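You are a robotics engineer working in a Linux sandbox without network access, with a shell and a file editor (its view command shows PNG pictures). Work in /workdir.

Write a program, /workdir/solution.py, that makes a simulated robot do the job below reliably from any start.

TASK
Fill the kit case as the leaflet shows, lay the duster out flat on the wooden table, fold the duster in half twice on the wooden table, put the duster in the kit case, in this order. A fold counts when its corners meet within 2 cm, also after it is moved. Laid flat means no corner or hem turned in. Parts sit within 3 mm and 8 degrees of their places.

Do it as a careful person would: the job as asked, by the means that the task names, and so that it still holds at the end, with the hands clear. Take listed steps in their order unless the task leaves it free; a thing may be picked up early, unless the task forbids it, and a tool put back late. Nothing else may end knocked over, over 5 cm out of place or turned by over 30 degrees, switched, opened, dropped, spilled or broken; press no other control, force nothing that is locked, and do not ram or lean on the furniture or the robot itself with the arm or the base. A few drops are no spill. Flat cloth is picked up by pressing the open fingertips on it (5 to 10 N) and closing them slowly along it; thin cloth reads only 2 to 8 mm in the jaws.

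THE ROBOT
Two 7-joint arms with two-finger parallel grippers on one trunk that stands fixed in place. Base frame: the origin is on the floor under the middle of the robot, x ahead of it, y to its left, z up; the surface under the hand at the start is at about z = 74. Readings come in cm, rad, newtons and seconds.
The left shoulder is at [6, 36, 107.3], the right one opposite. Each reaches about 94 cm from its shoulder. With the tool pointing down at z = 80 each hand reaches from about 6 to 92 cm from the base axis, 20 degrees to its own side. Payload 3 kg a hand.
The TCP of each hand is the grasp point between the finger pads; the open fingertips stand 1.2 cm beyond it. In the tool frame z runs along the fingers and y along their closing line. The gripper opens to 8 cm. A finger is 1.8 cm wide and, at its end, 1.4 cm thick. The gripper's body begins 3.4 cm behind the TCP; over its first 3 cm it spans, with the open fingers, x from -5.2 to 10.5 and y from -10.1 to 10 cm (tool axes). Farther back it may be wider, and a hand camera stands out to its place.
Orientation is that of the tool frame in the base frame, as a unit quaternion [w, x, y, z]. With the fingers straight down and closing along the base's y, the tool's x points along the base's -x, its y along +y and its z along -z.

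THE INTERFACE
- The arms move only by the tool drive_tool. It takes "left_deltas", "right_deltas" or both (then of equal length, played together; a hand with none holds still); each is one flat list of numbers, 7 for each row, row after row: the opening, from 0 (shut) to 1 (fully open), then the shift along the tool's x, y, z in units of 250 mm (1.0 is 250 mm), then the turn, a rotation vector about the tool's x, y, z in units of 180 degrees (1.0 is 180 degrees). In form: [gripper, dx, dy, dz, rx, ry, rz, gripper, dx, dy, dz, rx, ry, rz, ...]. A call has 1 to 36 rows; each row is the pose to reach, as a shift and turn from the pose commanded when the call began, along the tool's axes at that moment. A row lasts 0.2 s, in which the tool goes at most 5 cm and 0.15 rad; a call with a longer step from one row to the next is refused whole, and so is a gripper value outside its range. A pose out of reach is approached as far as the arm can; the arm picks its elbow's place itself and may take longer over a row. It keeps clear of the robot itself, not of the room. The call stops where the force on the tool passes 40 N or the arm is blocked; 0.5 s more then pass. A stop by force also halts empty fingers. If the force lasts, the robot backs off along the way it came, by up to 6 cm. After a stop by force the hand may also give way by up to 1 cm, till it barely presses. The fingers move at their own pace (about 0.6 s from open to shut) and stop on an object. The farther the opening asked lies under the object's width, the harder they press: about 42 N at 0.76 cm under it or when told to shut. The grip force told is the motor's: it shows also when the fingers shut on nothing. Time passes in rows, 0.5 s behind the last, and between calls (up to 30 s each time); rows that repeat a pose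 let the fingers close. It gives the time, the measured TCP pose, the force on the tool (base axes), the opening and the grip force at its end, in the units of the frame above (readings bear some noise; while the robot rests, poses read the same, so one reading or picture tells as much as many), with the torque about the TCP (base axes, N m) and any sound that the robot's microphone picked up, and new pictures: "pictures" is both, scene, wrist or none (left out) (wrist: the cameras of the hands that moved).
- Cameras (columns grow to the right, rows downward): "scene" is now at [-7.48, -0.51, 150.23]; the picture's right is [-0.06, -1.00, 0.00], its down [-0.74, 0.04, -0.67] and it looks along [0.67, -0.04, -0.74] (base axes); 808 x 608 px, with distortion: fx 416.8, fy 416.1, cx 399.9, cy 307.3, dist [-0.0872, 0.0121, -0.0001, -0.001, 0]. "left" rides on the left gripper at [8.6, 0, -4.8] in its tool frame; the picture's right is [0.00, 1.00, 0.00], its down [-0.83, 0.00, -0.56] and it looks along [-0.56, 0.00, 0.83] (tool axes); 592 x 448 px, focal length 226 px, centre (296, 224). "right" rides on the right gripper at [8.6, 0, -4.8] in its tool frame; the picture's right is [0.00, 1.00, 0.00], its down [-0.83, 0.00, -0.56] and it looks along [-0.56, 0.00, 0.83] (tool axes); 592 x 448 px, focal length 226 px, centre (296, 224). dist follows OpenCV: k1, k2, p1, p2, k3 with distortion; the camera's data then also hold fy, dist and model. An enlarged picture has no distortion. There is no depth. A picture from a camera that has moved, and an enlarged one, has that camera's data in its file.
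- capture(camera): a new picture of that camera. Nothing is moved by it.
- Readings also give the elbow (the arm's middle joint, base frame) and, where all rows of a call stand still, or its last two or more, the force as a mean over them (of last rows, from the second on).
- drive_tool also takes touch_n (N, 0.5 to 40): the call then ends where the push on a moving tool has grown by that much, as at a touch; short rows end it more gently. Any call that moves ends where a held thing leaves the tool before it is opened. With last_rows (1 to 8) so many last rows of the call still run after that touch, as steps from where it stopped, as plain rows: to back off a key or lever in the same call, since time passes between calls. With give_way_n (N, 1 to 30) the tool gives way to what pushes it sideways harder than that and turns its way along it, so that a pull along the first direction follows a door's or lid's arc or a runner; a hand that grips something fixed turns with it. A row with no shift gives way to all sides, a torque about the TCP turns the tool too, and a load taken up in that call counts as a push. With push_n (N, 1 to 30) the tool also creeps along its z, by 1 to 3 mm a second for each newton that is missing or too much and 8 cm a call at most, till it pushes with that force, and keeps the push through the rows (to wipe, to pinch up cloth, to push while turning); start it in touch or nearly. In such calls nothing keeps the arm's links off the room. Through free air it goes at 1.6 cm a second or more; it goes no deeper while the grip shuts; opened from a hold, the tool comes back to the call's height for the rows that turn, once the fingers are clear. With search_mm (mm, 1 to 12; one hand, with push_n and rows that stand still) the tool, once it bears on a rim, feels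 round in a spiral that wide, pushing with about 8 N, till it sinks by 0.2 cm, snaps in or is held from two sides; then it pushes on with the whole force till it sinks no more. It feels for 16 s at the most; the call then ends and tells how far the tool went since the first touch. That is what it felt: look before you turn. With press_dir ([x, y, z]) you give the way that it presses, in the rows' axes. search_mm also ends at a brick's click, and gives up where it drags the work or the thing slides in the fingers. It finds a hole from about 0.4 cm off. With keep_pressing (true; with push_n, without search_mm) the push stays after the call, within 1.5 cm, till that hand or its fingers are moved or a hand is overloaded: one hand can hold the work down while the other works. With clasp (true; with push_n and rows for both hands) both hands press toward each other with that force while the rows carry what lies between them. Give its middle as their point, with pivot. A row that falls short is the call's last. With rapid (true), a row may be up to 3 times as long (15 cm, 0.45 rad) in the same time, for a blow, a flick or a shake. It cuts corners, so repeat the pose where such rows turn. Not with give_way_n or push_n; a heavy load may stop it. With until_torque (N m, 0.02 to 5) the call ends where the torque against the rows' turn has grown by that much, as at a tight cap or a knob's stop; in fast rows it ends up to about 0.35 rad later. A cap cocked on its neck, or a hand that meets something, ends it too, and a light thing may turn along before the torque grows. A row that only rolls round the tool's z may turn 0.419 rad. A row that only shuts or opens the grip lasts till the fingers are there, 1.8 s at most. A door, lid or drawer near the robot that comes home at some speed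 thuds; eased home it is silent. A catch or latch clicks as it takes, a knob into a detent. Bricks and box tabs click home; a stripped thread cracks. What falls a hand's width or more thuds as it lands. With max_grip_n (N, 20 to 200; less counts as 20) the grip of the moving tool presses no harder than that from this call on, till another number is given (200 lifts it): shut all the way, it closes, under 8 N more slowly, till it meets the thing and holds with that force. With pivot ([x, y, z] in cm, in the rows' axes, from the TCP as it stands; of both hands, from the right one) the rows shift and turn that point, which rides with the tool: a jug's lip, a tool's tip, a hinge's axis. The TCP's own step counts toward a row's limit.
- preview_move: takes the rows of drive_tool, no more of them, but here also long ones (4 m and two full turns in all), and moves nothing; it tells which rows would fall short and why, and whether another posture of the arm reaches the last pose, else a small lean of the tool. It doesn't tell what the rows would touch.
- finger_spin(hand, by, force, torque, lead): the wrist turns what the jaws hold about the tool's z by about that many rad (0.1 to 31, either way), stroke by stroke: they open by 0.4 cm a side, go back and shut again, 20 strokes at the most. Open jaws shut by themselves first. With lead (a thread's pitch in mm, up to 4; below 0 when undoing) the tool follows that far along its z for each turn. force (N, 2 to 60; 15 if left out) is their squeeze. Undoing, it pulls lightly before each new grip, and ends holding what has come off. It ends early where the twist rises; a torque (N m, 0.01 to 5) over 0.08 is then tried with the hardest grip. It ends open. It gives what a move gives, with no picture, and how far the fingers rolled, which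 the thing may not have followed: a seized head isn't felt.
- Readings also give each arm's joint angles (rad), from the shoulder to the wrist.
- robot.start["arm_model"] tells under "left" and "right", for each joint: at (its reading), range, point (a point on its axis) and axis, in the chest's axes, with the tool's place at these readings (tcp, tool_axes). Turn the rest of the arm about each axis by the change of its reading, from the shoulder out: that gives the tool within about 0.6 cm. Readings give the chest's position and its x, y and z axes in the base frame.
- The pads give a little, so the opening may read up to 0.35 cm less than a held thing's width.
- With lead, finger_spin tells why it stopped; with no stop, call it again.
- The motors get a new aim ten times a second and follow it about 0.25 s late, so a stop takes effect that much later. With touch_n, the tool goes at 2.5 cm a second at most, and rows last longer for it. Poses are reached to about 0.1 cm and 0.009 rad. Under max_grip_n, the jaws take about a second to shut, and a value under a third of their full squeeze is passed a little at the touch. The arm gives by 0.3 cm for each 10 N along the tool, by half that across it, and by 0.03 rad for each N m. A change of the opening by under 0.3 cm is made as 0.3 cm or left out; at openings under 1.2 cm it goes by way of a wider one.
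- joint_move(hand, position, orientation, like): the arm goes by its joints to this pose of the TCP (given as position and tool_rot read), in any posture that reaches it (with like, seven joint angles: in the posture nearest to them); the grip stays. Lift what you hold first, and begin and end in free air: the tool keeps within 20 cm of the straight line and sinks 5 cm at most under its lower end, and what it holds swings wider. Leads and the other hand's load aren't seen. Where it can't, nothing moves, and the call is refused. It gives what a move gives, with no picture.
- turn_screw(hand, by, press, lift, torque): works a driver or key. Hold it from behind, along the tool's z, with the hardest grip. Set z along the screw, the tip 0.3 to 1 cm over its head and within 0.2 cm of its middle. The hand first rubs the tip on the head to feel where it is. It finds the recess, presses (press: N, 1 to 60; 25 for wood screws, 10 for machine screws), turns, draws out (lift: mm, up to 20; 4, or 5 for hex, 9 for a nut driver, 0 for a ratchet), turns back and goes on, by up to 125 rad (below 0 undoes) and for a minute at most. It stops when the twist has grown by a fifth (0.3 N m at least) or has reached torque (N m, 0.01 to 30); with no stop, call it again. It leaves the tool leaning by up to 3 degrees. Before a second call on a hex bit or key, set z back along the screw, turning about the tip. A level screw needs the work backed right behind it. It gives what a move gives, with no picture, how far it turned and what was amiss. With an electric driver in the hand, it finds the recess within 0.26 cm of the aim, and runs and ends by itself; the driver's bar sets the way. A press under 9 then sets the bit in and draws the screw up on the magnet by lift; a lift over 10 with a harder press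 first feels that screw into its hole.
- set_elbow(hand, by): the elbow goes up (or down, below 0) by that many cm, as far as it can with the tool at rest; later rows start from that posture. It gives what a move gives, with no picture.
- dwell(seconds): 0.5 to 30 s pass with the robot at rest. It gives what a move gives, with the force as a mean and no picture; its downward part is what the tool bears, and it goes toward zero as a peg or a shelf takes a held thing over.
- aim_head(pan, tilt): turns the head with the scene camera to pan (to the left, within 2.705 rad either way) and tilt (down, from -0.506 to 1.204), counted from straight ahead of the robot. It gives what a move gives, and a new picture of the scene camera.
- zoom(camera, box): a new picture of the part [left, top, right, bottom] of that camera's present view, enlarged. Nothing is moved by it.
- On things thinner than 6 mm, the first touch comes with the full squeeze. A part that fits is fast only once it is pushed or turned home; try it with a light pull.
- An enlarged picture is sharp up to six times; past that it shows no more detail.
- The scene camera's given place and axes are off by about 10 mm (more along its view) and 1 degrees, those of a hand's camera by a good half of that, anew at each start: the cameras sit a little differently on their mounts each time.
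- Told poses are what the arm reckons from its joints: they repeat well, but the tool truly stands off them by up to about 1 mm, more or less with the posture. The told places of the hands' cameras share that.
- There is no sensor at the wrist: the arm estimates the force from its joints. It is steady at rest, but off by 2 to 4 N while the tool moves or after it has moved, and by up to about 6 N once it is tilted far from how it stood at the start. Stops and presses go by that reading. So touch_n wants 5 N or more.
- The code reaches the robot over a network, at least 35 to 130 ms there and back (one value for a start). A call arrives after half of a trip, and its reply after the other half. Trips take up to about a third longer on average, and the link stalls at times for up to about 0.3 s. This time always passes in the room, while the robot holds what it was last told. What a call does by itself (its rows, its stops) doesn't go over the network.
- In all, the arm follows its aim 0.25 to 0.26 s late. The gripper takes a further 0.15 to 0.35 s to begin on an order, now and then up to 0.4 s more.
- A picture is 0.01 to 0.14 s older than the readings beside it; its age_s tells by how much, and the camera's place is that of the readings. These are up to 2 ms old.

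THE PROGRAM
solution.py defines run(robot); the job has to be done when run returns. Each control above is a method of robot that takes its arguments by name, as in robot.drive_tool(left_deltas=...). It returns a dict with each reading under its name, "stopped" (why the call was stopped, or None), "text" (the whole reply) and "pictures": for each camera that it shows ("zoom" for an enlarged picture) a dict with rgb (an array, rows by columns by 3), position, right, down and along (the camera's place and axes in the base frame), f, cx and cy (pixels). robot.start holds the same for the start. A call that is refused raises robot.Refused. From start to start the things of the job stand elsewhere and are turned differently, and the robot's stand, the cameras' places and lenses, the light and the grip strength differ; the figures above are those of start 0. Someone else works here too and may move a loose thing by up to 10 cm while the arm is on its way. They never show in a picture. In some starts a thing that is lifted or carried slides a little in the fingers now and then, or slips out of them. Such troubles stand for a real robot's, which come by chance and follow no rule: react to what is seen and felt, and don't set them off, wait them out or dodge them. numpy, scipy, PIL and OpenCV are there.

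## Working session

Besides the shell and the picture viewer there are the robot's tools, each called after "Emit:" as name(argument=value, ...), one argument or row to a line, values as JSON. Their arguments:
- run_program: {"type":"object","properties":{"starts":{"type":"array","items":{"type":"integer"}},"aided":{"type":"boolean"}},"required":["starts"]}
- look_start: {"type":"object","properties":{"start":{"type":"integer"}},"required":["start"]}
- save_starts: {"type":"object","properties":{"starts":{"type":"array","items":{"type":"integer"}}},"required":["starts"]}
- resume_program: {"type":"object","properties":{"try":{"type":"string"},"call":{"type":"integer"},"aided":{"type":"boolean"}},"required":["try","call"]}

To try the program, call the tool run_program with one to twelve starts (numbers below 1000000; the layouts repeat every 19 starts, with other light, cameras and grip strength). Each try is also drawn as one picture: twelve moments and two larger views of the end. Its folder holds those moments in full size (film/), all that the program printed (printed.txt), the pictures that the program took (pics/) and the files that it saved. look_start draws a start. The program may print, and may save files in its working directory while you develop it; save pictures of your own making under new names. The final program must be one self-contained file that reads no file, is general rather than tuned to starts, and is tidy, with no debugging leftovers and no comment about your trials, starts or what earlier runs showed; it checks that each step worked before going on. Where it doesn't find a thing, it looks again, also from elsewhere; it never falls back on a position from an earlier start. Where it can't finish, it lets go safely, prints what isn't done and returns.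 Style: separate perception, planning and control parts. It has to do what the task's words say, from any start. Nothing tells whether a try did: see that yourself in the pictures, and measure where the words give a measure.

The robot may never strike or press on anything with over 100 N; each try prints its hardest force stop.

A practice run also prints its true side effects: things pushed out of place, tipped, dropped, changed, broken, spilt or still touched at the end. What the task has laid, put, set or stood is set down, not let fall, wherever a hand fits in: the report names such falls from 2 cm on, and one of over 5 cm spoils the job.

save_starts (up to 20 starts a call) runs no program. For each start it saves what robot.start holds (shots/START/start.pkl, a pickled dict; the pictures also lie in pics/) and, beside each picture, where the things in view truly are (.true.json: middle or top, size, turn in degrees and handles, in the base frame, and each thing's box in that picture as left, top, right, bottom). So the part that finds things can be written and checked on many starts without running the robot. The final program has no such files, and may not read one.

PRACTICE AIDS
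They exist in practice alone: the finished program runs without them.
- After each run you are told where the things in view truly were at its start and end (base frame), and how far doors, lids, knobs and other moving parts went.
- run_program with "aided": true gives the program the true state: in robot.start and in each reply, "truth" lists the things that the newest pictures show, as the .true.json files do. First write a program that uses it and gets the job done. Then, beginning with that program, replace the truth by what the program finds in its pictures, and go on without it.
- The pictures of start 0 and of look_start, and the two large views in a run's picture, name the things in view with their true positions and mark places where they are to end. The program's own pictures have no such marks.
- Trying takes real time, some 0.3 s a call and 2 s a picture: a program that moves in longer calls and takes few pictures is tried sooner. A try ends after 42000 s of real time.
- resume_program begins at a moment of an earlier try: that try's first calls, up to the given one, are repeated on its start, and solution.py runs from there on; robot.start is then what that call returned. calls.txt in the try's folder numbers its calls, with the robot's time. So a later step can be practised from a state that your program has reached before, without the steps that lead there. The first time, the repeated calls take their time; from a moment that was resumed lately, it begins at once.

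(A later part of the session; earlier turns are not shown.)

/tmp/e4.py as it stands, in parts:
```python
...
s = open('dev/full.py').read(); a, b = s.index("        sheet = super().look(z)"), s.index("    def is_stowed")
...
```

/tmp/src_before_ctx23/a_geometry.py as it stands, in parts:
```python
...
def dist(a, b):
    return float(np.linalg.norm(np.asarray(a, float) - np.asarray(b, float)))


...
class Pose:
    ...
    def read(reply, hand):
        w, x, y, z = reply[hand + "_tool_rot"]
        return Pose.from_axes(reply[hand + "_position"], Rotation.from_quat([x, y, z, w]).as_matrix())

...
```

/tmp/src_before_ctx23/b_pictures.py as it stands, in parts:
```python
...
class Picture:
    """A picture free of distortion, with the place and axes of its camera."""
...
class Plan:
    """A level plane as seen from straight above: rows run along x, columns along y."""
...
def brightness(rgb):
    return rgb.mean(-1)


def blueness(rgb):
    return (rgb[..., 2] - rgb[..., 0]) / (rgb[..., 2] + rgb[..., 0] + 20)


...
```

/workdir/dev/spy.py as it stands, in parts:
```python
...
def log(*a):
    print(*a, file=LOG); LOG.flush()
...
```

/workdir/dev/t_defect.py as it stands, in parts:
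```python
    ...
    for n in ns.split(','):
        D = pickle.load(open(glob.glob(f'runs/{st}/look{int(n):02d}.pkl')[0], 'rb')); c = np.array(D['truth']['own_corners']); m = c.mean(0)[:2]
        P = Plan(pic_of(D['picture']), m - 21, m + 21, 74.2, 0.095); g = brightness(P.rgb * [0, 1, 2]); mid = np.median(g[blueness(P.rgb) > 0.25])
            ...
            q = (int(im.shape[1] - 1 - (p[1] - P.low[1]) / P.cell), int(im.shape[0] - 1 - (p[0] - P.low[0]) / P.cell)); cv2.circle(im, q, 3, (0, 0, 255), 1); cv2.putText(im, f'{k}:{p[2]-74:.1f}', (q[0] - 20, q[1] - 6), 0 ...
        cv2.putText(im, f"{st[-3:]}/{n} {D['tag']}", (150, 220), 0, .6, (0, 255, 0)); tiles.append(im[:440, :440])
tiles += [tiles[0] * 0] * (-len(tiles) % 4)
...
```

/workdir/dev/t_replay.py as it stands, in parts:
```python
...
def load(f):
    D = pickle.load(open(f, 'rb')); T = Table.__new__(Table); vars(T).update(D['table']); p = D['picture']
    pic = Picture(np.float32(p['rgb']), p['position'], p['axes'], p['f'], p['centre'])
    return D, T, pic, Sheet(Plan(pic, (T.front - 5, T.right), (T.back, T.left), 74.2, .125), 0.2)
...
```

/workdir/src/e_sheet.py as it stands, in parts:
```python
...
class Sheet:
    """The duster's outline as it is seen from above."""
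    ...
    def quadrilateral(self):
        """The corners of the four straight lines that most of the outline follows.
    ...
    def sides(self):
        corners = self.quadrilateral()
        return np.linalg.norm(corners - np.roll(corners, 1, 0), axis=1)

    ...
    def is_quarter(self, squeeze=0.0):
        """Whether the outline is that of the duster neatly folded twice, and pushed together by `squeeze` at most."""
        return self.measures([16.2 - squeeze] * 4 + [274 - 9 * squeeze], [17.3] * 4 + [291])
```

```bash
cd /workdir && sed -n 1,14p dev/t_hem3.py | cut -c1-200; cat > dev/t_quarter.py <<'EOF'
import sys,glob,pickle,itertools
exec(''.join(open(f).read() for f in sorted(glob.glob('src/*.py'))))
np.set_printoptions(precision=1, suppress=True, linewidth=200)
def pic_of(p): return Picture(np.float32(p['rgb']), p['position'], p['axes'], p['f'], p['centre'])
rows=[]
for run in sys.argv[1:]:
  for d in sorted(glob.glob(f'runs/{run}_start*')):
    prev=None
    for f in sorted(glob.glob(d+'/look*.pkl')):
        D=pickle.load(open(f,'rb')); tag=D['tag']
        if tag=='stow' and prev!='stow' and D['truth']:
            c=np.array(D['truth']['own_corners']); m=c.mean(0)[:2]
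            P=Plan(pic_of(D['picture']), m-26, m+26, 74.2, 0.125); s=Sheet(P,0.2)
            if s.found:
                mis=max(dist(a,b) for a,b in itertools.combinations(c,2)); flat=max(dist(a[:2],b[:2]) for a,b in itertools.combinations(c,2))
                rows.append((mis, f"{d[5:8]}/{d[-3:]}/{f[-6:-4]} mis {mis:.1f} xy {flat:.1f} z {np.ptp(c[:,2]):.1f} sides {s.sides()} area {s.area:.0f} {s.is_quarter()}"))
        prev=tag
for _,r in sorted(rows): print(r)
EOF
python3 dev/t_quarter.py 079 080 081 082
```

```text
import glob, pickle, sys, re
for f in sorted(glob.glob('/workdir/src/*.py')): exec(open(f).read())
sys.path.insert(0, 'dev'); from lays import lays
np.set_printoptions(precision=2, suppress=True, linewidth=200)
def sheets():
    out = []
    R = {(r['d'], r['after']['n']): r for r in lays(('068', '077', '081', '082', '083', '084'))}
    last = None
    for D in pickle.load(open('dev/sheets.pkl', 'rb')):
        s = Sheet.__new__(Sheet); s.__dict__.update(D); s.tips = [Tip(**t) for t in D['tips']]; s.found = True
        if (s.d, s.n) in R: last = R[s.d, s.n]
        elif s.tag not in ('smooth', 'fetch') or (last and last['d'] != s.d): last = None
        s.lay = last; out.append(s)
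    return out
081/222/13 mis 0.7 xy 0.6 z 0.6 sides [16.8 16.8 16.5 16.7] area 283 True
081/216/19 mis 0.9 xy 0.6 z 0.7 sides [16.8 16.7 16.7 16.7] area 283 True
082/237/09 mis 0.9 xy 0.9 z 0.7 sides [16.7 16.5 17.2 17. ] area 288 True
082/244/12 mis 1.0 xy 0.9 z 0.7 sides [16.6 16.5 16.5 16.8] area 280 True
081/220/08 mis 1.0 xy 1.0 z 0.4 sides [16.8 16.7 17.  16.9] area 288 True
082/240/11 mis 1.2 xy 1.1 z 0.5 sides [17.  16.7 17.1 16.8] area 288 True
082/235/15 mis 1.3 xy 1.3 z 0.5 sides [16.6 16.6 17.1 16.8] area 285 True
082/228/09 mis 1.3 xy 1.1 z 0.7 sides [16.8 16.2 17.6 17. ] area 289 False
082/242/37 mis 1.3 xy 0.4 z 1.3 sides [16.7 15.9 17.1 16.9] area 280 False
082/245/12 mis 1.3 xy 1.2 z 0.8 sides [16.8 16.5 16.5 16.8] area 281 True
082/242/20 mis 1.5 xy 0.6 z 1.4 sides [16.7 15.6 17.  17. ] area 278 False
082/237/28 mis 1.6 xy 1.2 z 1.0 sides [16.9 16.8 16.9 16.7] area 285 True
082/228/29 mis 1.6 xy 0.8 z 1.5 sides [16.7 16.3 16.8 17. ] area 283 True
082/246/10 mis 1.7 xy 1.7 z 0.3 sides [16.9 16.2 17.5 17. ] area 289 False
081/220/31 mis 1.9 xy 1.2 z 1.6 sides [16.8 16.3 16.9 16.9] area 284 True
081/211/20 mis 2.0 xy 1.1 z 1.9 sides [16.9 16.2 16.3 17. ] area 279 False
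081/213/26 mis 2.1 xy 1.6 z 1.3 sides [16.8 16.5 16.5 16.9] area 281 True
081/214/18 mis 2.2 xy 1.7 z 1.7 sides [17.  17.  16.6 17. ] area 289 True
082/231/19 mis 2.3 xy 1.1 z 2.0 sides [17.  15.2 16.8 17.3] area 278 False
```

```bash
cd /workdir && cat > dev/t_quad.py <<'EOF'
import sys,glob,pickle,itertools
exec(''.join(open(f).read() for f in sorted(glob.glob('src/*.py'))))
def pic_of(p): return Picture(np.float32(p['rgb']), p['position'], p['axes'], p['f'], p['centre'])
tiles=[]
for a in sys.argv[1:]:
    st, ns = a.split(':')
    for n in ns.split(','):
        D = pickle.load(open(glob.glob(f'runs/{st}/look{int(n):02d}.pkl')[0], 'rb')); c = np.array(D['truth']['own_corners'])
        m = c.mean(0)[:2]; s = Sheet(Plan(pic_of(D['picture']), m - 26, m + 26, 74.2, 0.125), 0.2); m = s.middle
        P = Plan(pic_of(D['picture']), m - 12, m + 12, 74.2, 0.06); g = brightness(P.rgb * [0, 1, 2]); mid = np.median(g[blueness(P.rgb) > 0.25])
        im = np.where((blueness(P.rgb) > 0.2)[..., None], np.clip((g / mid - 1) * 250 + 130, 0, 255)[..., None], P.rgb[..., ::-1]).astype(np.uint8)[::-1, ::-1].copy()
        px = lambda p: (int(im.shape[1] - 1 - (p[1] - P.low[1]) / P.cell), int(im.shape[0] - 1 - (p[0] - P.low[0]) / P.cell))
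        for k, p in enumerate(c): cv2.circle(im, px(p), 3, (0, 0, 255), 1)
        cv2.polylines(im, [np.array([px(p) for p in s.quadrilateral()])], True, (0, 255, 0), 1)
        cv2.putText(im, f"{st[-3:]}/{n} {D['tag']}", (120, 200), 0, .6, (0, 255, 0)); tiles.append(im[:400, :400])
tiles += [tiles[0] * 0] * (-len(tiles) % 4)
cv2.imwrite('v/a.png', np.vstack([np.hstack(tiles[k:k + 4]) for k in range(0, len(tiles), 4)]))
EOF
python3 dev/t_quad.py 082_start228:9,29 082_start242:20,37 082_start246:10 082_start231:19 082_start237:28,9
```

```text
(no output)
```

View /workdir/v/a.png

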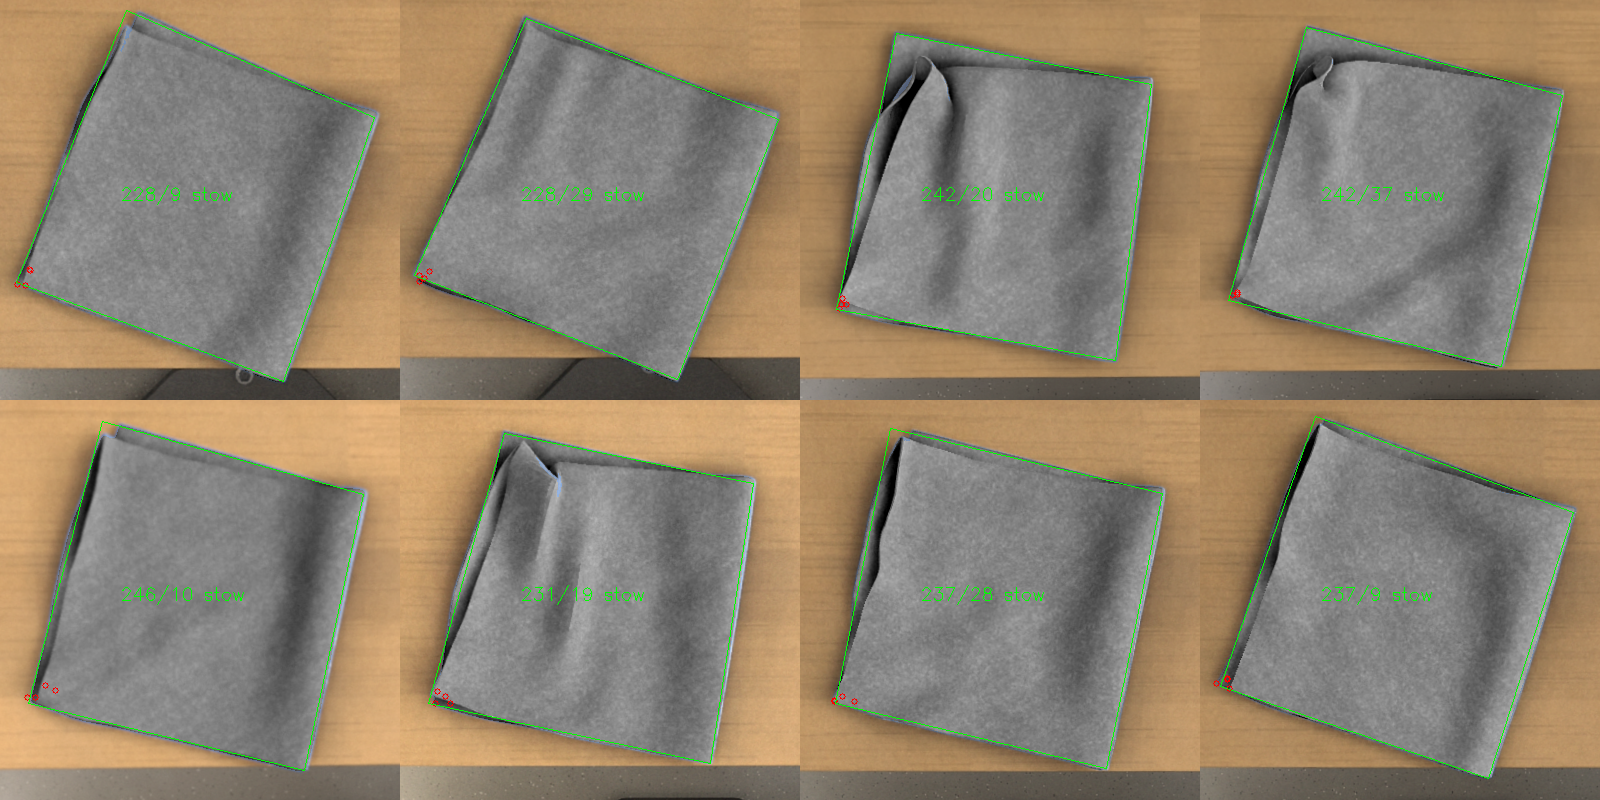

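```bash
cd /workdir && python3 dev/f2.py 082 | cut -c1-220; for s in 242 231 237; do echo == $s; grep -n "REL top" runs/082_start$s/log.txt | head -1 | cut -d: -f1 | while read n; do sed -n "$((n-12)),$((n+12))p" runs/082_start$s/log.txt | grep "#" | cut -c1-230; done; done
```

```text
082_start228 w [0.25, 0.46] aimerr [ 0.2 -0.1] moved [0.1 0.6] [0.1 0.1] held [ 0.5 -2.3  5. ] [ 0.8 -2.3  5. ] after [-0.1 -0.1  0.3] [-1.1  0.3  0.6] [-1.  -0.2  0.7] 1.3
082_start228 w [0.25, 0.18] aimerr [0.2 0.2] moved [0.3 0.7] [0. 0.] held [ 0.1 -2.5  4.3] [ 0.5 -2.   4.9] after [-0.5  0.2  0.2] [-0.8  0.4  0.6] [-0.4  0.5  1.5] 1.6
082_start231 w [0.25, 0.25] aimerr [0.3 0.6] moved [-0.   0.1] [-0.3  0. ] held [ 0.7 -1.3  4.4] [ 1.1 -1.   4.9] after [0.3 0.4 0.5] [-0.2  0.9  1.2] [0.5 1.  2. ] 2.3
082_start235 w [0.25, 0.53] aimerr [ 0. -0.] moved [0.1 0.7] [-0.1  0.5] held [ 0.5 -2.1  4.8] [ 0.6 -2.4  4.5] after [-0.3  0.1  0.2] [-0.5  0.6  0.3] [-0.8 -0.6  0.5] 1.3
082_start237 w [0.26, 0.53] aimerr [ 0.2 -0. ] moved [0.1 0.4] [-0.   0.7] held [ 0.5 -2.2  4.7] [ 0.7 -2.3  4.6] after [-0.1 -0.   0.2] [-0.5  0.6  0.3] [-0.5 -0.3  0.7] 0.9
082_start237 w [0.26, 0.49] aimerr [0.6 1. ] moved [0.2 0.6] [0. 0.] held [ 1.1 -1.4  4.3] [ 1.3 -1.1  4.7] after [0.1 0.8 0.1] [-0.3  1.2  0.6] [-0.2  1.2  1. ] 1.6
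082_start240 w [0.24, 0.48] aimerr [0.3 0.5] moved [0.1 0.1] [0. 0.] held [ 0.5 -1.4  4.1] [ 1.3 -1.3  4.9] after [0.2 0.5 0.1] [-0.5  0.9  0.4] [-0.2  1.1  0.5] 1.2
082_start242 w [0.26, 0.24] aimerr [ 0.  -0.2] moved [-0.1 -0. ] [-0.2  0.2] held [ 0.7 -1.9  4.3] [ 1.1 -1.7  4.6] after [-0.1  0.3  0.1] [-0.3  0.4  1.2] [0.4 0.3 1.4] 1.5
082_start242 w [0.26, 0.24] aimerr [0.2 0.1] moved [0.2 0.4] [-0.   0.2] held [ 0.9 -1.8  3.8] [ 1.2 -1.8  4. ] after [0.1 0.  0.1] [-0.2  0.3  0.6] [0.1 0.  1.3] 1.3
082_start244 w [0.23, 0.53] aimerr [ 0.2 -0.3] moved [0.  0.5] [0.2 1.1] held [ 1.2 -2.2  4.2] [ 1.2 -2.4  4.2] after [-0.1 -0.1  0.1] [0.1 0.3 0.2] [ 0.1 -0.6  0.7] 1.0
082_start245 w [0.22, 0.25] aimerr [ 0.5 -0.2] moved [0.4 1.4] [-0.   0.7] held [ 0.6 -3.4  4.7] [ 1.  -4.   4.5] after [-0.2 -0.3  0.1] [0.3 0.1 0.3] [ 0.1 -1.1  0.8] 1.3
082_start246 w [0.25, 0.47] aimerr [0.1 0.3] moved [0.1 0.2] [0.1 0.2] held [ 0.4 -1.5  4.5] [ 0.7 -1.4  4.6] after [0.2 0.7 0.1] [-0.8  1.6  0. ] [-0.7  1.1  0.3] 1.7
== 242
   #464 t=782.0 r9  l [38.91 -8.14 76.98] a=[-32   0  38] F=[ 2 -1 -3] w=0.24 e=-3 
   #467 t=787.7 r25  r [ 53.41 -11.28 103.92] a=[169 -16  -3] F=[-2 -2  2] w=4.99 e=1 
   #468 t=789.2 r5  r [ 53.49 -11.06  84.06] a=[169 -16  -3] F=[ 1 -2  2] w=4.99 e=5 
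   #469 t=790.2 r2  r [ 53.41 -11.14  78.77] a=[169 -16  -3] F=[ 0 -2  2] w=4.99 e=5 
   #470 t=791.1 r2  r [ 53.4  -11.15  76.33] a=[169 -16  -3] F=[ 0 -1  2] w=4.99 e=6 
   #471 t=798.9 r11 {'push_n': 9.0, 'press_dir': [0.27487034134604793, 0.04287392835195894, 0.9605249198828616], 'max_grip_n': 30} r [ 53.47 -11.17  75.62] a=[169 -16  -3] F=[ 0 -1  9] w=0.89 e=6 
   #472 t=800.2 r1 {'max_grip_n': 200} r [ 53.38 -11.2   75.89] a=[169 -16  -3] F=[0 0 1] w=0.24 e=6 
   #473 t=803.8 r15  l [41.23  6.02 89.67] a=[-12  -8   2] F=[ 3 -2 -1] w=0.26 e=0 | r [55.77  2.49 88.7 ] a=[170 -27   0] F=[-3  0  0] w=0.24 e=3 
   #478 t=809.6 r17  l [43.99 19.1  77.29] a=[  9   0 -25] F=[ 5 -2 -2] w=0.26 e=11 | r [58.23 14.77 76.92] a=[168 -19   0] F=[-7  2  1] w=0.24 e=3 
   #480 t=812.4 r11  r [59.68 20.25 80.97] a=[168 -19 -15] F=[2 2 1] w=2.95 e=2 
   #481 t=813.5 r2  r [59.59 20.32 88.09] a=[168 -19 -15] F=[ 1 -1  2] w=2.95 e=2 
   #483 t=819.1 r25  r [ 28.04 -42.36 113.64] a=[0 0 0] F=[1 0 1] w=2.95 e=-14 
   #484 t=821.2 r8  l [44.52 22.7  82.09] a=[ 10   0 -25] F=[ 2 -1 -1] w=3.12 e=5 
   #485 t=822.2 r2  l [44.58 22.74 88.02] a=[ 10  -1 -25] F=[ 2  0 -1] w=3.12 e=-4 
   #487 t=823.5 set_elbow right -5 
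   #488 t=825.8 r8  l [ 55.38  12.84 116.07] a=[ 0 20  0] F=[-1 -1 -2] w=7.97 e=8 | r [ 44.45 -29.33 110.08] a=[0 0 0] F=[-1  1  1] w=7.99 e=2 
   #489 t=828.4 joint_move left 0 
== 231
   #542 t=927.6 set_elbow right -6 
   #543 t=934.0 r25  r [ 52.95 -11.26 103.85] a=[170 -16  -3] F=[ 1 -2  0] w=4.95 e=2 
   #544 t=935.6 r5  r [ 53.09 -11.26  84.09] a=[169 -16  -3] F=[ 2 -1 -1] w=4.95 e=7 
   #545 t=936.6 r2  r [ 53.09 -11.14  78.76] a=[169 -16  -3] F=[ 2 -1  0] w=4.95 e=8 
   #546 t=937.6 r2  r [ 52.97 -11.22  76.31] a=[169 -16  -3] F=[ 1 -1  0] w=4.95 e=8 
   #547 t=946.1 r11 {'push_n': 9.0, 'press_dir': [0.27570030800143286, 0.052994658506663364, 0.9597816972299883], 'max_grip_n': 30} r [ 53.19 -11.17  75.59] a=[169 -16  -3] F=[ 2 -2  8] w=0.25 e=8 
   #548 t=946.9 r1 {'max_grip_n': 200} r [ 53.02 -11.22  75.72] a=[169 -16  -3] F=[ 1 -2  0] w=0.25 e=8 
   #549 t=950.5 r15  l [40.82  6.08 89.63] a=[-13  -8   2] F=[-1 -2  1] w=0.25 e=1 | r [55.18  2.31 88.77] a=[169 -26   0] F=[ 0 -1 -1] w=0.25 e=5 
   #554 t=955.8 r17  l [43.67 19.68 77.37] a=[  6   0 -25] F=[ 1 -2  1] w=0.25 e=11 | r [57.69 14.53 77.08] a=[165 -19   0] F=[ 0  0 -1] w=0.25 e=4 
   #556 t=958.7 r11  r [59.14 19.88 80.86] a=[165 -19 -15] F=[ 2 -1 -1] w=2.95 e=4 
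   #557 t=959.9 r2  r [59.11 19.89 88.09] a=[165 -19 -15] F=[ 2 -1  0] w=2.95 e=4 
   #559 t=966.4 r25  r [ 28.03 -41.77 114.17] a=[0 0 0] F=[ 1 -2 -2] w=2.95 e=-17 
   #560 t=968.6 r8  l [44.54 23.03 82.17] a=[  7   0 -25] F=[ 0 -1  1] w=2.84 e=7 
   #561 t=969.6 r2  l [44.53 23.05 87.92] a=[  7   0 -25] F=[ 0 -1  1] w=2.84 e=-6 
   #563 t=971.0 set_elbow right -7 
   #564 t=974.0 r8  l [ 54.81  12.88 116.07] a=[ 0 20  0] F=[ 0 -1  0] w=7.99 e=-10 | r [ 43.99 -29.13 109.9 ] a=[0 0 0] F=[ 2 -2 -1] w=7.99 e=1 
   #565 t=978.1 joint_move left 0 
== 237
   #339 t=598.1 r25  r [ 52.99 -16.44 104.16] a=[169 -16  -3] F=[0 0 1] w=5.0 e=0 
   #340 t=599.9 r5  r [ 52.84 -16.37  83.92] a=[169 -16  -3] F=[1 0 1] w=5.0 e=2 
   #341 t=600.9 r2  r [ 52.93 -16.31  78.86] a=[169 -16  -3] F=[0 1 1] w=5.0 e=2 
   #342 t=602.1 r2  r [ 52.85 -16.43  76.22] a=[168 -16  -3] F=[0 0 0] w=5.0 e=2 
   #343 t=604.8 r11 {'push_n': 9.0, 'press_dir': [0.2759034098288595, 0.05073681476227111, 0.9598453438302381], 'max_grip_n': 30} r [ 52.97 -16.52  75.55] a=[168 -16  -3] F=[0 1 1] w=2.72 e=2 STOP in row 7 (right hand): the held t
   #344 t=606.6 r1  r [ 52.99 -16.54  75.57] a=[169 -16  -3] F=[-1  1  3] w=0.53 e=2 
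   #345 t=607.5 r1 {'max_grip_n': 200} r [ 52.96 -16.56  76.06] a=[168 -16  -3] F=[ 0  0 -1] w=0.53 e=2 
   #346 t=611.1 r15  l [40.86  0.83 89.73] a=[-13  -8   2] F=[ 0  0 -1] w=0.26 e=2 | r [55.26 -2.83 88.71] a=[169 -27   0] F=[ 0 -1  0] w=0.53 e=1 
   #351 t=615.9 r17  l [44.24 14.33 77.39] a=[  4   0 -25] F=[ 2 -2  0] w=0.26 e=7 | r [57.98  8.73 77.1 ] a=[163 -19   0] F=[-1  0  1] w=0.53 e=1 
   #353 t=618.9 r11  r [59.64 14.03 80.89] a=[163 -19 -15] F=[1 1 0] w=2.98 e=0 
   #354 t=619.9 r2  r [59.61 14.02 88.03] a=[163 -19 -15] F=[ 1  1 -1] w=2.98 e=0 
   #356 t=625.7 r25  r [ 28.07 -47.32 113.91] a=[0 0 0] F=[0 1 0] w=2.98 e=-8 
   #357 t=628.0 r8  l [45.25 17.76 82.07] a=[  4   0 -25] F=[ 1 -2 -2] w=2.84 e=3 
   #358 t=629.0 r2  l [45.24 17.79 88.02] a=[  4   0 -25] F=[ 1 -1 -2] w=2.84 e=-1 
   #360 t=631.4 r7  l [ 55.04   7.84 116.05] a=[ 0 20  0] F=[ 0 -1 -1] w=7.97 e=5 | r [ 44.02 -34.29 109.88] a=[0 0 0] F=[0 1 0] w=7.96 e=1 
```

```bash
cd /workdir && cat > dev/f2b.py <<'EOF'
import sys,re,glob
for run in sys.argv[1:]:
  for d in sorted(glob.glob(f'runs/{run}_start*')):
    try: L=open(d+'/log.txt').read().split('\n')
    except Exception: continue
    for i,l in enumerate(L):
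        if l.startswith('REL scooped') and '[0.2' in l.split('top')[1] and l.split('top')[1].split('[')[1].startswith('0.2'):
            out=[];t0=None
            for m in L[i+1:i+40]:
                if m.startswith('REL'): break
                t=re.search(r't=([\d.]+)',m)
                if not t: continue
                t=float(t.group(1)); w=re.search(r'w=([\d.]+)',m)
                if 'push_n' in m: out.append(f"K{t-t0:.1f}s w{w.group(1)} z{re.search(r'r \[ *[-\d.]+ +[-\d.]+ +([-\d.]+)',m).group(1)}"+(' STOP'+re.search(r'row (\d+)',m).group(1) if 'STOP' in m else ''))
                elif '200}' in m: out.append('=> '+w.group(1))
                t0=t
            after=next((m for m in L[i+1:i+70] if m.startswith('REL look')),'')
            print(d[5:8],d[-3:],' '.join(out),'|',re.sub(r'.*(max [\d.]+ top [\d.]+).*',r'\1',after))
EOF
python3 dev/f2b.py 077 079 080 081 082; grep "#5[5-8]" runs/082_start233/log.txt | cut -c1-260
```

```text
077 190  | max 33.2 top 75.2
077 190 => 0.29 => 0.29 => 0.29 => 0.29 | 
077 193 K3.6s w0.38 z75.65 => 0.38 | max 1.8 top 76.4
077 197 K3.6s w0.54 z75.54 => 0.54 | max 3.6 top 76.5
077 198 K5.1s w0.44 z75.6 => 0.37 | max 6.4 top 77.3
077 199 K8.2s w0.72 z75.58 => 0.69 | max 1.1 top 76.1
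077 203 K8.4s w0.27 z75.66 => 0.27 | max 1.5 top 77.3
081 211 K4.2s w0.65 z75.57 STOP11 => 0.65 | max 2.0 top 76.1
081 213 K3.4s w0.59 z75.58 => 0.55 | max 2.1 top 76.4
081 214 K4.5s w0.48 z75.58 => 0.42 K4.7s w4.96 z75.64 K4.8s w0.0 z75.65 => 0.0 K5.7s w0.42 z75.61 => 0.39 | max 2.2 top 76.8
081 216 K9.2s w0.26 z75.53 => 0.22 K7.8s w4.9 z75.57 K3.4s w0.24 z75.54 => 0.24 K3.6s w4.82 z75.69 K4.5s w0.29 z75.56 => 0.29 | max 0.9 top 76.3
081 220 K7.1s w0.27 z75.48 => 0.27 K3.6s w4.97 z75.52 K3.7s w0.24 z75.55 => 0.24 K3.5s w4.89 z75.67 K4.3s w0.3 z75.53 => 0.3 | max 1.0 top 75.9
081 220 K3.9s w0.51 z75.5 => 0.51 | max 1.9 top 76.2
081 222 K8.5s w0.74 z75.55 => 0.74 | max 0.7 top 77.3
082 228 K4.4s w0.0 z75.63 => 0.0 K4.3s w0.51 z75.55 => 0.48 | max 1.3 top 76.2
082 228 K4.2s w0.48 z75.85 => 0.18 | max 1.6 top 75.9
082 231 K8.5s w0.25 z75.59 => 0.25 | max 2.3 top 76.9
082 235 K4.3s w0.55 z75.53 => 0.53 | max 1.3 top 76.2
082 237 K2.7s w2.72 z75.55 STOP7 => 0.53 | max 0.9 top 76.2
082 237 K8.3s w0.0 z75.62 => 0.0 K3.9s w0.49 z75.53 => 0.49 | max 1.6 top 76.4
082 240 K4.6s w0.0 z75.6 => 0.0 K4.2s w0.52 z75.52 => 0.48 | max 1.2 top 76.3
082 242 K7.8s w0.89 z75.62 => 0.24 | max 1.5 top 77.0
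082 242 K8.8s w0.1 z75.61 => 0.0 K7.7s w0.26 z75.56 => 0.24 | max 1.3 top 76.7
082 244 K3.6s w0.53 z75.53 => 0.53 | max 1.0 top 76.3
082 245 K4.1s w0.25 z75.66 => 0.25 | max 1.3 top 75.7
082 246 K8.0s w0.0 z75.59 => 0.0 K3.3s w1.77 z75.5 STOP8 => 0.47 | max 1.7 top 76.1
   #55 t=67.4 r22 {'touch_n': 6} r [ 61.26 -40.62  81.55] a=[ 30 -30   0] F=[0 0 0] w=3.02 e=-7 STOP in row 22 (right hand): the force on the tool changed by as much as was asked; the commanded pose now 
   #56 t=68.6 r1  r [ 61.27 -40.62  81.55] a=[ 30 -30   0] F=[0 0 0] w=3.93 e=-7 
   #57 t=70.3 r6  r [ 61.21 -40.64  91.04] a=[ 30 -30   0] F=[ 0  1 -2] w=3.93 e=-2 
   #58 t=71.3 r5  r [ 61.18 -40.62  90.22] a=[ 30 -23   0] F=[1 1 0] w=2.12 e=-3  right hand out of reach, approached as far as the arm can: row 2 (row 2: joint 6, 7 at its end (1 is at the shoulder); short by 0.3 cm and 0.087 rad)
```

```bash
cd /workdir && grep -E "#(4[1-9]|5[0-4]) " runs/082_start233/log.txt | cut -c1-200; cat src/a_geometry.py | sed -n 1,110p
```

```text
   #41 t=50.2 r8  r [ 42.58 -73.74  89.75] a=[-90 -30   0] F=[1 0 0] w=4.89 e=-3 
   #44 t=51.9 r5  r [ 42.85 -75.06  83.44] a=[-90 -30   0] F=[ 0 -1  0] w=4.89 e=-4 
   #45 t=53.9 r7 {'touch_n': 8} r [ 42.81 -75.11  80.13] a=[-90 -30   0] F=[ 1 -1 -1] w=4.89 e=4 
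   #46 t=55.4 r1 {'max_grip_n': 25} r [ 42.85 -75.07  80.11] a=[-90 -30   0] F=[ 0  0 -2] w=3.02 e=4 
   #47 t=56.4 r2  r [ 42.79 -75.14  83.2 ] a=[-90 -30   0] F=[ 0  0 -2] w=3.02 e=3 
   #50 t=61.3 r21  r [ 61.02 -40.64  88.71] a=[ 30 -30   0] F=[ 0  0 -2] w=3.02 e=-4 
   #54 t=62.5 r2  r [ 61.17 -40.72  86.34] a=[ 30 -30   0] F=[0 1 0] w=3.02 e=-5 
"""Fill the cleaning kit, lay the duster flat, fold it twice and put it in the case.

Lengths are in cm, angles in degrees, and places in the robot's base frame.
The file has four parts: geometry, perception, planning and control.
"""
import contextlib
import copy
import itertools

import cv2
import numpy as np
from scipy import ndimage, optimize, spatial
from scipy.spatial.transform import Rotation

# =====================================================================================
# Geometry
# =====================================================================================

TABLE_Z = 74.0
FINGERTIP = 1.2                      # the fingertips' reach beyond the TCP
HANDS = ("left", "right")
SIDE = {"left": 1.0, "right": -1.0}
UP = np.array([0.0, 0.0, 1.0])


def unit(v):
    v = np.asarray(v, float)
    return v / max(np.linalg.norm(v), 1e-9)


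def dist(a, b):
    return float(np.linalg.norm(np.asarray(a, float) - np.asarray(b, float)))


def at(point, z):
    """The point with the same x and y at height z."""
    return np.array([point[0], point[1], z], float)


def bearing(v):
    return float(np.degrees(np.arctan2(v[1], v[0])))


def heading(angle):
    return np.array([np.cos(np.radians(angle)), np.sin(np.radians(angle))])


def perp(v):
    return np.array([-v[1], v[0]], float)


def wrap(angle, period=360.0):
    return (angle + period / 2) % period - period / 2


def about(axis, angle):
    return Rotation.from_rotvec(unit(axis) * np.radians(angle)).as_matrix()


def turn_between(a, b):
    return Rotation.from_matrix(a.T @ b).as_rotvec()


def continued(before, turn):
    """The rotation vector `turn`, told the long way round if that goes on from `before`."""
    return min(turn, turn - 2 * np.pi * unit(turn), key=lambda other: dist(other, before))


class Pose:
    """The place and attitude of a tool.

    With no pitch and roll the fingers point down and the hand's camera looks toward the
    bearing `yaw`; the fingers close across that bearing. A positive pitch leans the hand
    away from its camera's side, and roll leans it along its closing line.
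    """
    DOWN = np.diag([-1.0, 1.0, -1.0])

    def __init__(self, position, yaw=0.0, pitch=0.0, roll=0.0):
        self.position = np.array(position, float)
        self.angles = np.array([yaw, pitch, roll], float)
        self.yaw = float(yaw)
        self.axes = Rotation.from_euler("ZYX", self.angles, degrees=True).as_matrix() @ self.DOWN

    @staticmethod
    def from_axes(position, axes):
        return Pose(position, *Rotation.from_matrix(axes @ Pose.DOWN).as_euler("ZYX", degrees=True))

    @staticmethod
    def read(reply, hand):
        w, x, y, z = reply[hand + "_tool_rot"]
        return Pose.from_axes(reply[hand + "_position"], Rotation.from_quat([x, y, z, w]).as_matrix())

    def moved_to(self, position):
        return Pose(position, *self.angles)

    def shifted(self, shift):
        return self.moved_to(self.position + shift)

    def raised_to(self, z):
        return self.moved_to(at(self.position, z))

    def turned(self, axis, angle):
        return Pose.from_axes(self.position, about(axis, angle) @ self.axes)

    def toward(self, other, share):
        return Pose(self.position + (other.position - self.position) * share,
                    *(self.angles + (other.angles - self.angles) * share))

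    def place(self, local):
        return self.position + np.asarray(local, float) @ self.axes.T
```

```bash
cd /workdir && cat src/g_room.py | sed -n 95,205p; cat src/i_plan_kit.py
```

```text
    """The pose, shifted toward the shoulder as far as the arm needs."""
    back = at(unit((SHOULDER[hand] - pose.position)[:2]), 0)
    while arm_stretch(hand, pose) > 69 and dist(pose.position[:2], SHOULDER[hand][:2]) > 40:
        pose = pose.shifted(back)
    return pose


def leaned_into_reach(hand, pose):
    """The pose, leaning toward the shoulder or away from it as little as the arm needs."""
    axis, rated = np.cross(UP, SHOULDER[hand] - pose.position), []
    for lean in sorted(range(-36, 37, 2), key=abs):
        leaned = pose.turned(axis, lean)
        beyond = max(abs(arm_stretch(hand, leaned) - 46.75) - 22.25, 0)
        if not beyond and wrist_bend(hand, leaned) > 15 and lean < 12:
            return leaned
        rated.append((beyond, leaned))
    return cheapest(rated)[0]


def interpolated(start, steps, length, turn):
    """Steps from `start` on that are at most `length` cm and `turn` degrees apart."""
    fine = []
    for step in steps:
        legs = {hand: (unwound(hand, start[hand]), unwound(hand, step.get(hand, start[hand])))
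                for hand in start}
        count = 1 + int(max(max(dist(a.position, b.position) / length,
                                (0.3 * np.abs(a.angles - b.angles).sum()
                                 + 0.7 * dist(a.angles, b.angles)) / turn) for a, b in legs.values()))
        fine += [{hand: a.toward(b, (k + 1) / count) for hand, (a, b) in legs.items()}
                 for k in range(count)]
        start = fine[-1]
    return fine


class Solid:
    """A convex obstacle, given by points on its faces and their outward normals."""

    def __init__(self, faces):
        self.normals = np.array([unit(normal) for _, normal in faces])
        self.offsets = np.array([point @ unit(normal) for point, normal in faces])

    @staticmethod
    def box(middle, half, axes):
        return Solid([(middle + sign * axes[:, k] * half[k], sign * axes[:, k])
                      for k in range(3) for sign in (-1, 1)])

    def distance(self, points):
        return float((points @ self.normals.T - self.offsets).max(1).min())


class Post:
    """An upright cylinder as an obstacle."""

    def __init__(self, place, radius, top):
        self.place, self.radius, self.top = np.array(place[:2], float), radius, top

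    def distance(self, points):
        out = np.linalg.norm(points[:, :2] - self.place, axis=1) - self.radius
        return float(np.maximum(out, points[:, 2] - self.top).min())


def fixtures(table):
    """The leaflet, and the wall with its window sill that runs along the table's right edge."""
    right, left = (at(end, TABLE_Z) for end in table.leaflet)
    along = unit(left - right)
    back = np.cross(along, UP)
    face = -back * np.cos(np.radians(LEAFLET_LEAN)) + UP * np.sin(np.radians(LEAFLET_LEAN))
    leaflet = Solid([(right, face), (right, -along), (left, along),
                     (right + back * LEAFLET_DEPTH, back), (right + UP * LEAFLET_HEIGHT, UP)])
    wall = Solid([(np.array([0, table.right - WALL_GAP, 0]), [0, 1, 0])])
    sill = Solid([(np.array([0, table.right + SILL_DEPTH, 0]), [0, 1, 0]),
                  (UP * SILL_HEIGHTS[0], -UP), (UP * SILL_HEIGHTS[1], UP)])
    return [leaflet, wall, sill]


def case_solids(case):
    """The case's three free walls and its rack."""
    (x, y), rim = CASE_HALF - 0.2, RIM_Z - TABLE_Z
    boxes = [((-x, 0), (0.3, y, rim)), ((0, y), (x, 0.3, rim)), ((0, -y), (x, 0.3, rim)),
             ((RACK_LOW + RACK_HIGH) / 2, (*(RACK_HIGH - RACK_LOW) / 2 + 0.4, RACK_Z - TABLE_Z))]
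    return [Solid.box(case.place(middle, TABLE_Z), half, about(UP, case.yaw)) for middle, half in boxes]


def clearance(obstacles, pose, opening):
    """How near a hand comes to the obstacles, or its body to the table."""
    body = pose.place(HAND_BODY)
    points = np.vstack([body, pose.place(finger_points(opening))])
    return min([body[:, 2].min() - TABLE_Z] + [obstacle.distance(points) for obstacle in obstacles])


def arm_line(hand, pose):
    """Points along the forearm and the wrist."""
    elbow, wrist, top = arm_joints(hand, pose)
    return np.vstack([np.linspace(elbow, wrist, 12), np.linspace(wrist, top, 3),
                      pose.place([[0, 0, z] for z in (-25, -15)])])


def arms_gap(step, spare=0.0):
    """The room left between the two hands, and between the arms with so much to spare."""
    lines = [arm_line(hand, step[hand]) for hand in HANDS]
    left, right = (step[hand].place(HAND_BODY[::3]) for hand in HANDS)
    return float(min(spatial.distance.cdist(*lines).min() - 13 - spare,
                     spatial.distance.cdist(left, right).min() - 0.5,
                     spatial.distance.cdist(left, lines[1]).min() - 7 - spare,
                     spatial.distance.cdist(right, lines[0]).min() - 7 - spare))


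def is_free(obstacles, step, opening=0.0):
    """Whether the hands reach a step, clear of the room and of each other."""
    return (all(reaches(hand, pose) and clearance(obstacles, pose, opening) > 0.5
                for hand, pose in step.items()) and (len(step) < 2 or arms_gap(step) > 1.0))


EXIT = 9.5                           # how far a part is lifted, to clear the others


def part_solid(part):
    if part.kind.round and part.tilt < 10:
        return Post(part.foot, part.kind.half[0], part.foot[2] + part.kind.height)
    return Solid.box(part.middle, [*part.kind.half, part.kind.height / 2], part.axes)


def part_points(part):
    """Points all over a part."""
    kind = part.kind
    points = box_points([*-kind.half, 0], [*kind.half, kind.height])
    if kind.round:
        points[:, :2] *= kind.half[0] / np.maximum(np.hypot(*points[:, :2].T), kind.half[0])[:, None]
    return part.place(points)


def climb(table, pose, up):
    """Poses that lead up from a pose, and away from the wall as far as the window sill needs."""
    poses = []
    for height in np.linspace(0, up, max(int(np.ceil(up / 3.2)), 1) + 1)[1:]:
        _, y, z = pose.shifted(UP * height).place(HAND_BODY).T
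        nearest = y[z > SILL_HEIGHTS[0] - 1].min(initial=np.inf)
        poses.append(pose.shifted([0, max(table.right + SILL_DEPTH + 1 - nearest, 0), height]))
    return poses


class Transfer:
    """A plan to take a part with the hand at `grasp`, and to bring it to `goal`."""
    MARGIN = 1.8                     # how much wider than the part the fingers come down on it

    def __init__(self, part, grasp, goal=None):
        self.part, self.grasp, self.goal = part, grasp, goal
        self.in_socket = goal is not None and goal.tilt < 45 and goal.foot[2] > TRAY_Z + 0.5
        self.width = part.width(grasp.axes[:, 1])
        off_centre = abs(grasp.axes[:, 1] @ np.cross(part.axes[:, 2], np.cross(grasp.position - part.foot,
                                                                               part.axes[:, 2])))
        self.opening = min(self.width + self.MARGIN + 2 * off_centre, FULL_OPENING)

    def corrected(self, part):
        """The same plan for the part where it really is."""
        return Transfer(part, self.part.bring(self.grasp, part), self.goal)


class KitPlanner:
    """Works out how the right hand takes a part and brings it to its socket."""
    PITCHES = (0, -8, -15, -22, -30, -38, 10, 20, 32, 44)
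    ROOMY = 1.6                      # more clearance than this is of no further use

    def __init__(self, table, case, loose, seated, failed):
        self.table, self.case, self.loose, self.failed = table, case, loose, failed
        self.parts = loose + [self.seat(kind) for kind in seated]

    def seat(self, kind, turn=0.0):
        """The part as it stands in its socket."""
        return Part(kind, self.case.socket(kind.name, SOCKET_Z), about(UP, self.case.yaw + turn))

    def seats(self, kind):
        return [self.seat(kind, turn) for turn in range(0, 360, 30 if kind.round else 180)]

    def obstacles(self, kind=None):
        return fixtures(self.table) + case_solids(self.case) + [
            part_solid(part) for part in self.parts if part.kind is not kind]

    def cost(self, obstacles, pose, opening):
        """How awkward it is to come down to a pose; infinite if the hand doesn't fit."""
        if not (reaches("right", pose) and reaches("right", pose.shifted(UP * EXIT))):
            return np.inf
        room = min(clearance(obstacles, pose, opening), self.ROOMY)
        for higher in climb(self.table, pose, EXIT) if room > 0.25 else ():
            _, aside, up = higher.position - pose.position
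            room = min(room, clearance(obstacles, higher, opening), 0.9 + up / 4 - aside)
        tried = sum(dist(pose.position, other.position) < 1.5 and dist(pose.axes, other.axes) < 0.6
                    for other in self.failed)
        return np.inf if room < 0.25 else 3 * (self.ROOMY - room) ** 2 + strain("right", pose) + 4 * tried

    def allows(self, plan):
        return self.cost(self.obstacles(plan.part.kind), plan.grasp, plan.opening) < np.inf

    def grasp_choices(self, part):
        """For each way of holding a standing part, (cost, pose) of the grasps that give it."""
        kind, yaw = part.kind, bearing(part.axes[:, 0])
        rolls = (0,) if 46 < dist(part.foot[:2], SHOULDER["right"][:2]) < 74 else (0, -9, 9)
        for pitch, height in itertools.product(self.PITCHES, kind.grips):
            site, cost = part.place([0, 0, height]), abs(pitch) / 25 + (height - kind.grips[0]) / 3
            lean = np.radians(pitch)
            if (kind.height - height) * np.cos(lean) + 0.8 * abs(np.sin(lean)) > 3.05:
                continue
            elif kind.round:
                yield [(cost + abs(roll) / 4, Pose(site, turn, pitch, roll))
                       for turn in range(0, 360, 15) for roll in rolls]
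            else:
                for (more, skew), flip in itertools.product(((0, 90), (0.5, 0), (2, 72), (2, 108)), (0, 180)):
                    yield [(cost + more, Pose(site, yaw + skew + flip, pitch))]

    def lying_choices(self, part):
        """The same for a part that lies. A hand that leans toward its top can stand it up."""
        kind, yaw = part.kind, bearing(part.axes[:, 2])
        heights = (kind.height - 1.2, kind.height - 2.4, kind.height / 2)
        aside = np.cross(UP, part.axes[:, 2]) * (FULL_OPENING - Transfer.MARGIN - 2 * kind.half[0]) / 2
        variants = [(0, 0, 0)]
        if kind.round:
            variants += [(-18, 0, 0), (18, 0, 0), *itertools.product([0], (-1, 1), (0, -12, 12))]
        for pitch, height, flip in itertools.product((0, -20, 20, 32, 44), heights, (0, 180)):
            site = part.place([0, 0, height]) + UP * (1.4 if part.width(UP) > 5 else 0)
            poses = [(abs(skew) / 9 + abs(shift) + abs(roll) / 6,
                      Pose(site + aside * shift, yaw + flip + skew, pitch, roll)) for skew, shift, roll in variants]
            if clearance([part_solid(part)], poses[0][1], 2 * FULL_OPENING) > 0.1:
                yield [(cost + abs(pitch) / 50, max(pose, resting(pose, 5.0, self.case.floor(site) + 0.2),
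                                                    key=lambda pose: pose.position[2])) for cost, pose in poses]

    def grasps(self, part):
        """(cost, pose) of the best grasp for each way in which the hand can hold the part."""
        obstacles = self.obstacles(part.kind)
        best = (min(((cost + self.cost(obstacles, pose, Transfer(part, pose).opening), pose)
                     for cost, pose in choices), key=lambda choice: choice[0])
                for choices in (self.lying_choices if part.tilt > 45 else self.grasp_choices)(part))
        return [(cost, pose) for cost, pose in best if cost < np.inf]

    def spare_goals(self, part, lying=False):
        """The part at each free spot beside the case, in the attitudes in which it may be left there."""
        kind = part.kind
        spots = [self.case.place([x, CASE_HALF[1] + y], TABLE_Z) for x, y in ((0, 9), (-7, 9), (0, 15), (-7, 17))]
        spots = [spot for spot in spots
                 if all(dist(spot[:2], other.middle[:2]) > 7 for other in self.loose if other.kind is not kind)]
        if lying:
            turned = [part.turned(about(UP, yaw - bearing(part.axes[:, 2])), part.middle) for yaw in (0, 30)]
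            return [goal.shifted(spot + UP * (part.middle[2] - self.case.floor(part.middle)) - goal.middle)
                    for goal in turned for spot in spots[2:]]
        return [goal.shifted(spot - goal.foot) for goal in self.seats(kind) for spot in spots]

    def best_transfer(self, part, grasps, goals):
        """(cost, plan) of the least awkward transfer to one of the goals."""
        obstacles, best = self.obstacles(part.kind), (np.inf, None)
        for (cost, grasp), goal in itertools.product(sorted(grasps, key=lambda choice: choice[0]), goals):
            if part.gripped(grasp).axes[:, 2] @ -grasp.axes[:, 2] < 0.3 and goal.tilt < 45:
                continue             # the hand would have to lie level
            plan, put = Transfer(part, grasp, goal), part.gripped(grasp).bring(grasp, goal)
            cost += abs(wrist_turn("right", put) - wrist_turn("right", grasp)) / 400
            if cost < best[0]:
                best = min(best, (cost + self.cost(obstacles, put, plan.width + 0.8), plan), key=lambda pair: pair[0])
        return best

    def transfer(self, part):
        """The plan that brings the part to its socket, or else to a spot where it is easier to take."""
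        grasps = self.grasps(part)
        cost, plan = self.best_transfer(part, grasps, self.seats(part.kind) if part.tilt < 45 else [])
        other_cost, other = self.best_transfer(part, grasps, self.spare_goals(part) if cost > 5 else [])
        if other_cost + 3 < cost:
            return other
        return plan or self.best_transfer(part, grasps, self.spare_goals(part, True) if part.tilt > 45 else [])[1]

    def low_ways(self, part, start, end):
        """Lists of steps from one pose to another on which the held part stays low, the lowest first."""
        obstacles = self.obstacles(part.kind)

        def is_clear(pose):
            points = part_points(part.carried(start, pose))
            return (points[:, 2].min() > TABLE_Z + 1.5 and min(other.distance(points) for other in obstacles) > 1.0
                    and reaches("right", pose) and clearance(obstacles, pose, 3.0) > 0.5)

        for up in (0, 3.1, 6.3):
            way = [{"right": pose} for pose in (*climb(self.table, start, up), end)]
            if all(is_clear(step["right"]) for step in interpolated({"right": start}, way, 1.5, 8.0)[1:]):
                yield way

    def can_slide(self, part, shift):
        """Whether a lying part meets nothing and stays on its floor when it is shifted."""
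        obstacles, points = self.obstacles(part.kind), part_points(part)
        start, *later = (min(obstacle.distance(points + shift * share) for obstacle in obstacles)
                         for share in np.linspace(0, 1, 6))
        return (min(later) > min(start, 0.3) - 0.15 and self.table.holds(points + shift, 0.5).all()
                and self.case.floor(part.middle + shift) == self.case.floor(part.middle))

    def stroke(self, part, site, shift):
        """The pose from which shut fingertips best press on a site of the part and slide by `shift`, or None."""
        obstacles = self.obstacles(part.kind)
        poses = [Pose(site, yaw, pitch) for yaw in range(0, 360, 15) for pitch in (0, -12, -22, -30, 15, 30)]
        poses = [pose.shifted(site - pose.place([-0.9 * np.sign(pose.angles[1]), 0, FINGERTIP])) for pose in poses]
        cost, pose = min(((abs(pose.angles[1]) / 15 + self.cost(obstacles, pose, 0.0)
                           + self.cost(obstacles, pose.shifted(shift), 0.0), pose) for pose in poses),
                         key=lambda choice: choice[0])
        return pose if cost < np.inf else None

    def nudge(self, part):
        """(pose, shift) of a stroke that draws a lying part toward the nearest spot where it can be taken, or None.

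        Across its axis a round part rolls: half as far as the fingertips go, and only a little at a time.
        """
        kind, axis, aside = part.kind, part.axes[:, 2], np.cross(UP, part.axes[:, 2])
        for along, across in cheapest((np.hypot(along, across * (2.5 if kind.round else 1)), (along, across))
                                      for along in (0, -4, 4, -7, 7, -11, 11, -15, 15)
                                      for across in (0, -2, 2, -4, 4, -7, 7))[1:]:
            shift = axis * along + aside * across
            if self.can_slide(part, shift) and self.transfer(part.shifted(shift)):
                site = part.place([0, 0, 3.0]) + UP * part.width(UP) / 2
                if kind.round and across:
                    site, shift = site - aside * np.sign(across) * 0.4, (shift + aside * across) * 1.2 / abs(across)
                pose = self.stroke(part, site, shift)
                if pose:
                    return pose, shift
        return None

    def make_way_for(self, part):
        """The plan that takes the nearest neighbour of a part that is hemmed in to a spare spot, or None."""
        neighbours = cheapest((dist(other.middle, part.middle), other) for other in self.loose if other is not part)
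        return next(filter(None, (self.best_transfer(other, self.grasps(other), self.spare_goals(other))[1]
                                  for other in neighbours if dist(other.middle, part.middle) < 16)), None)
```

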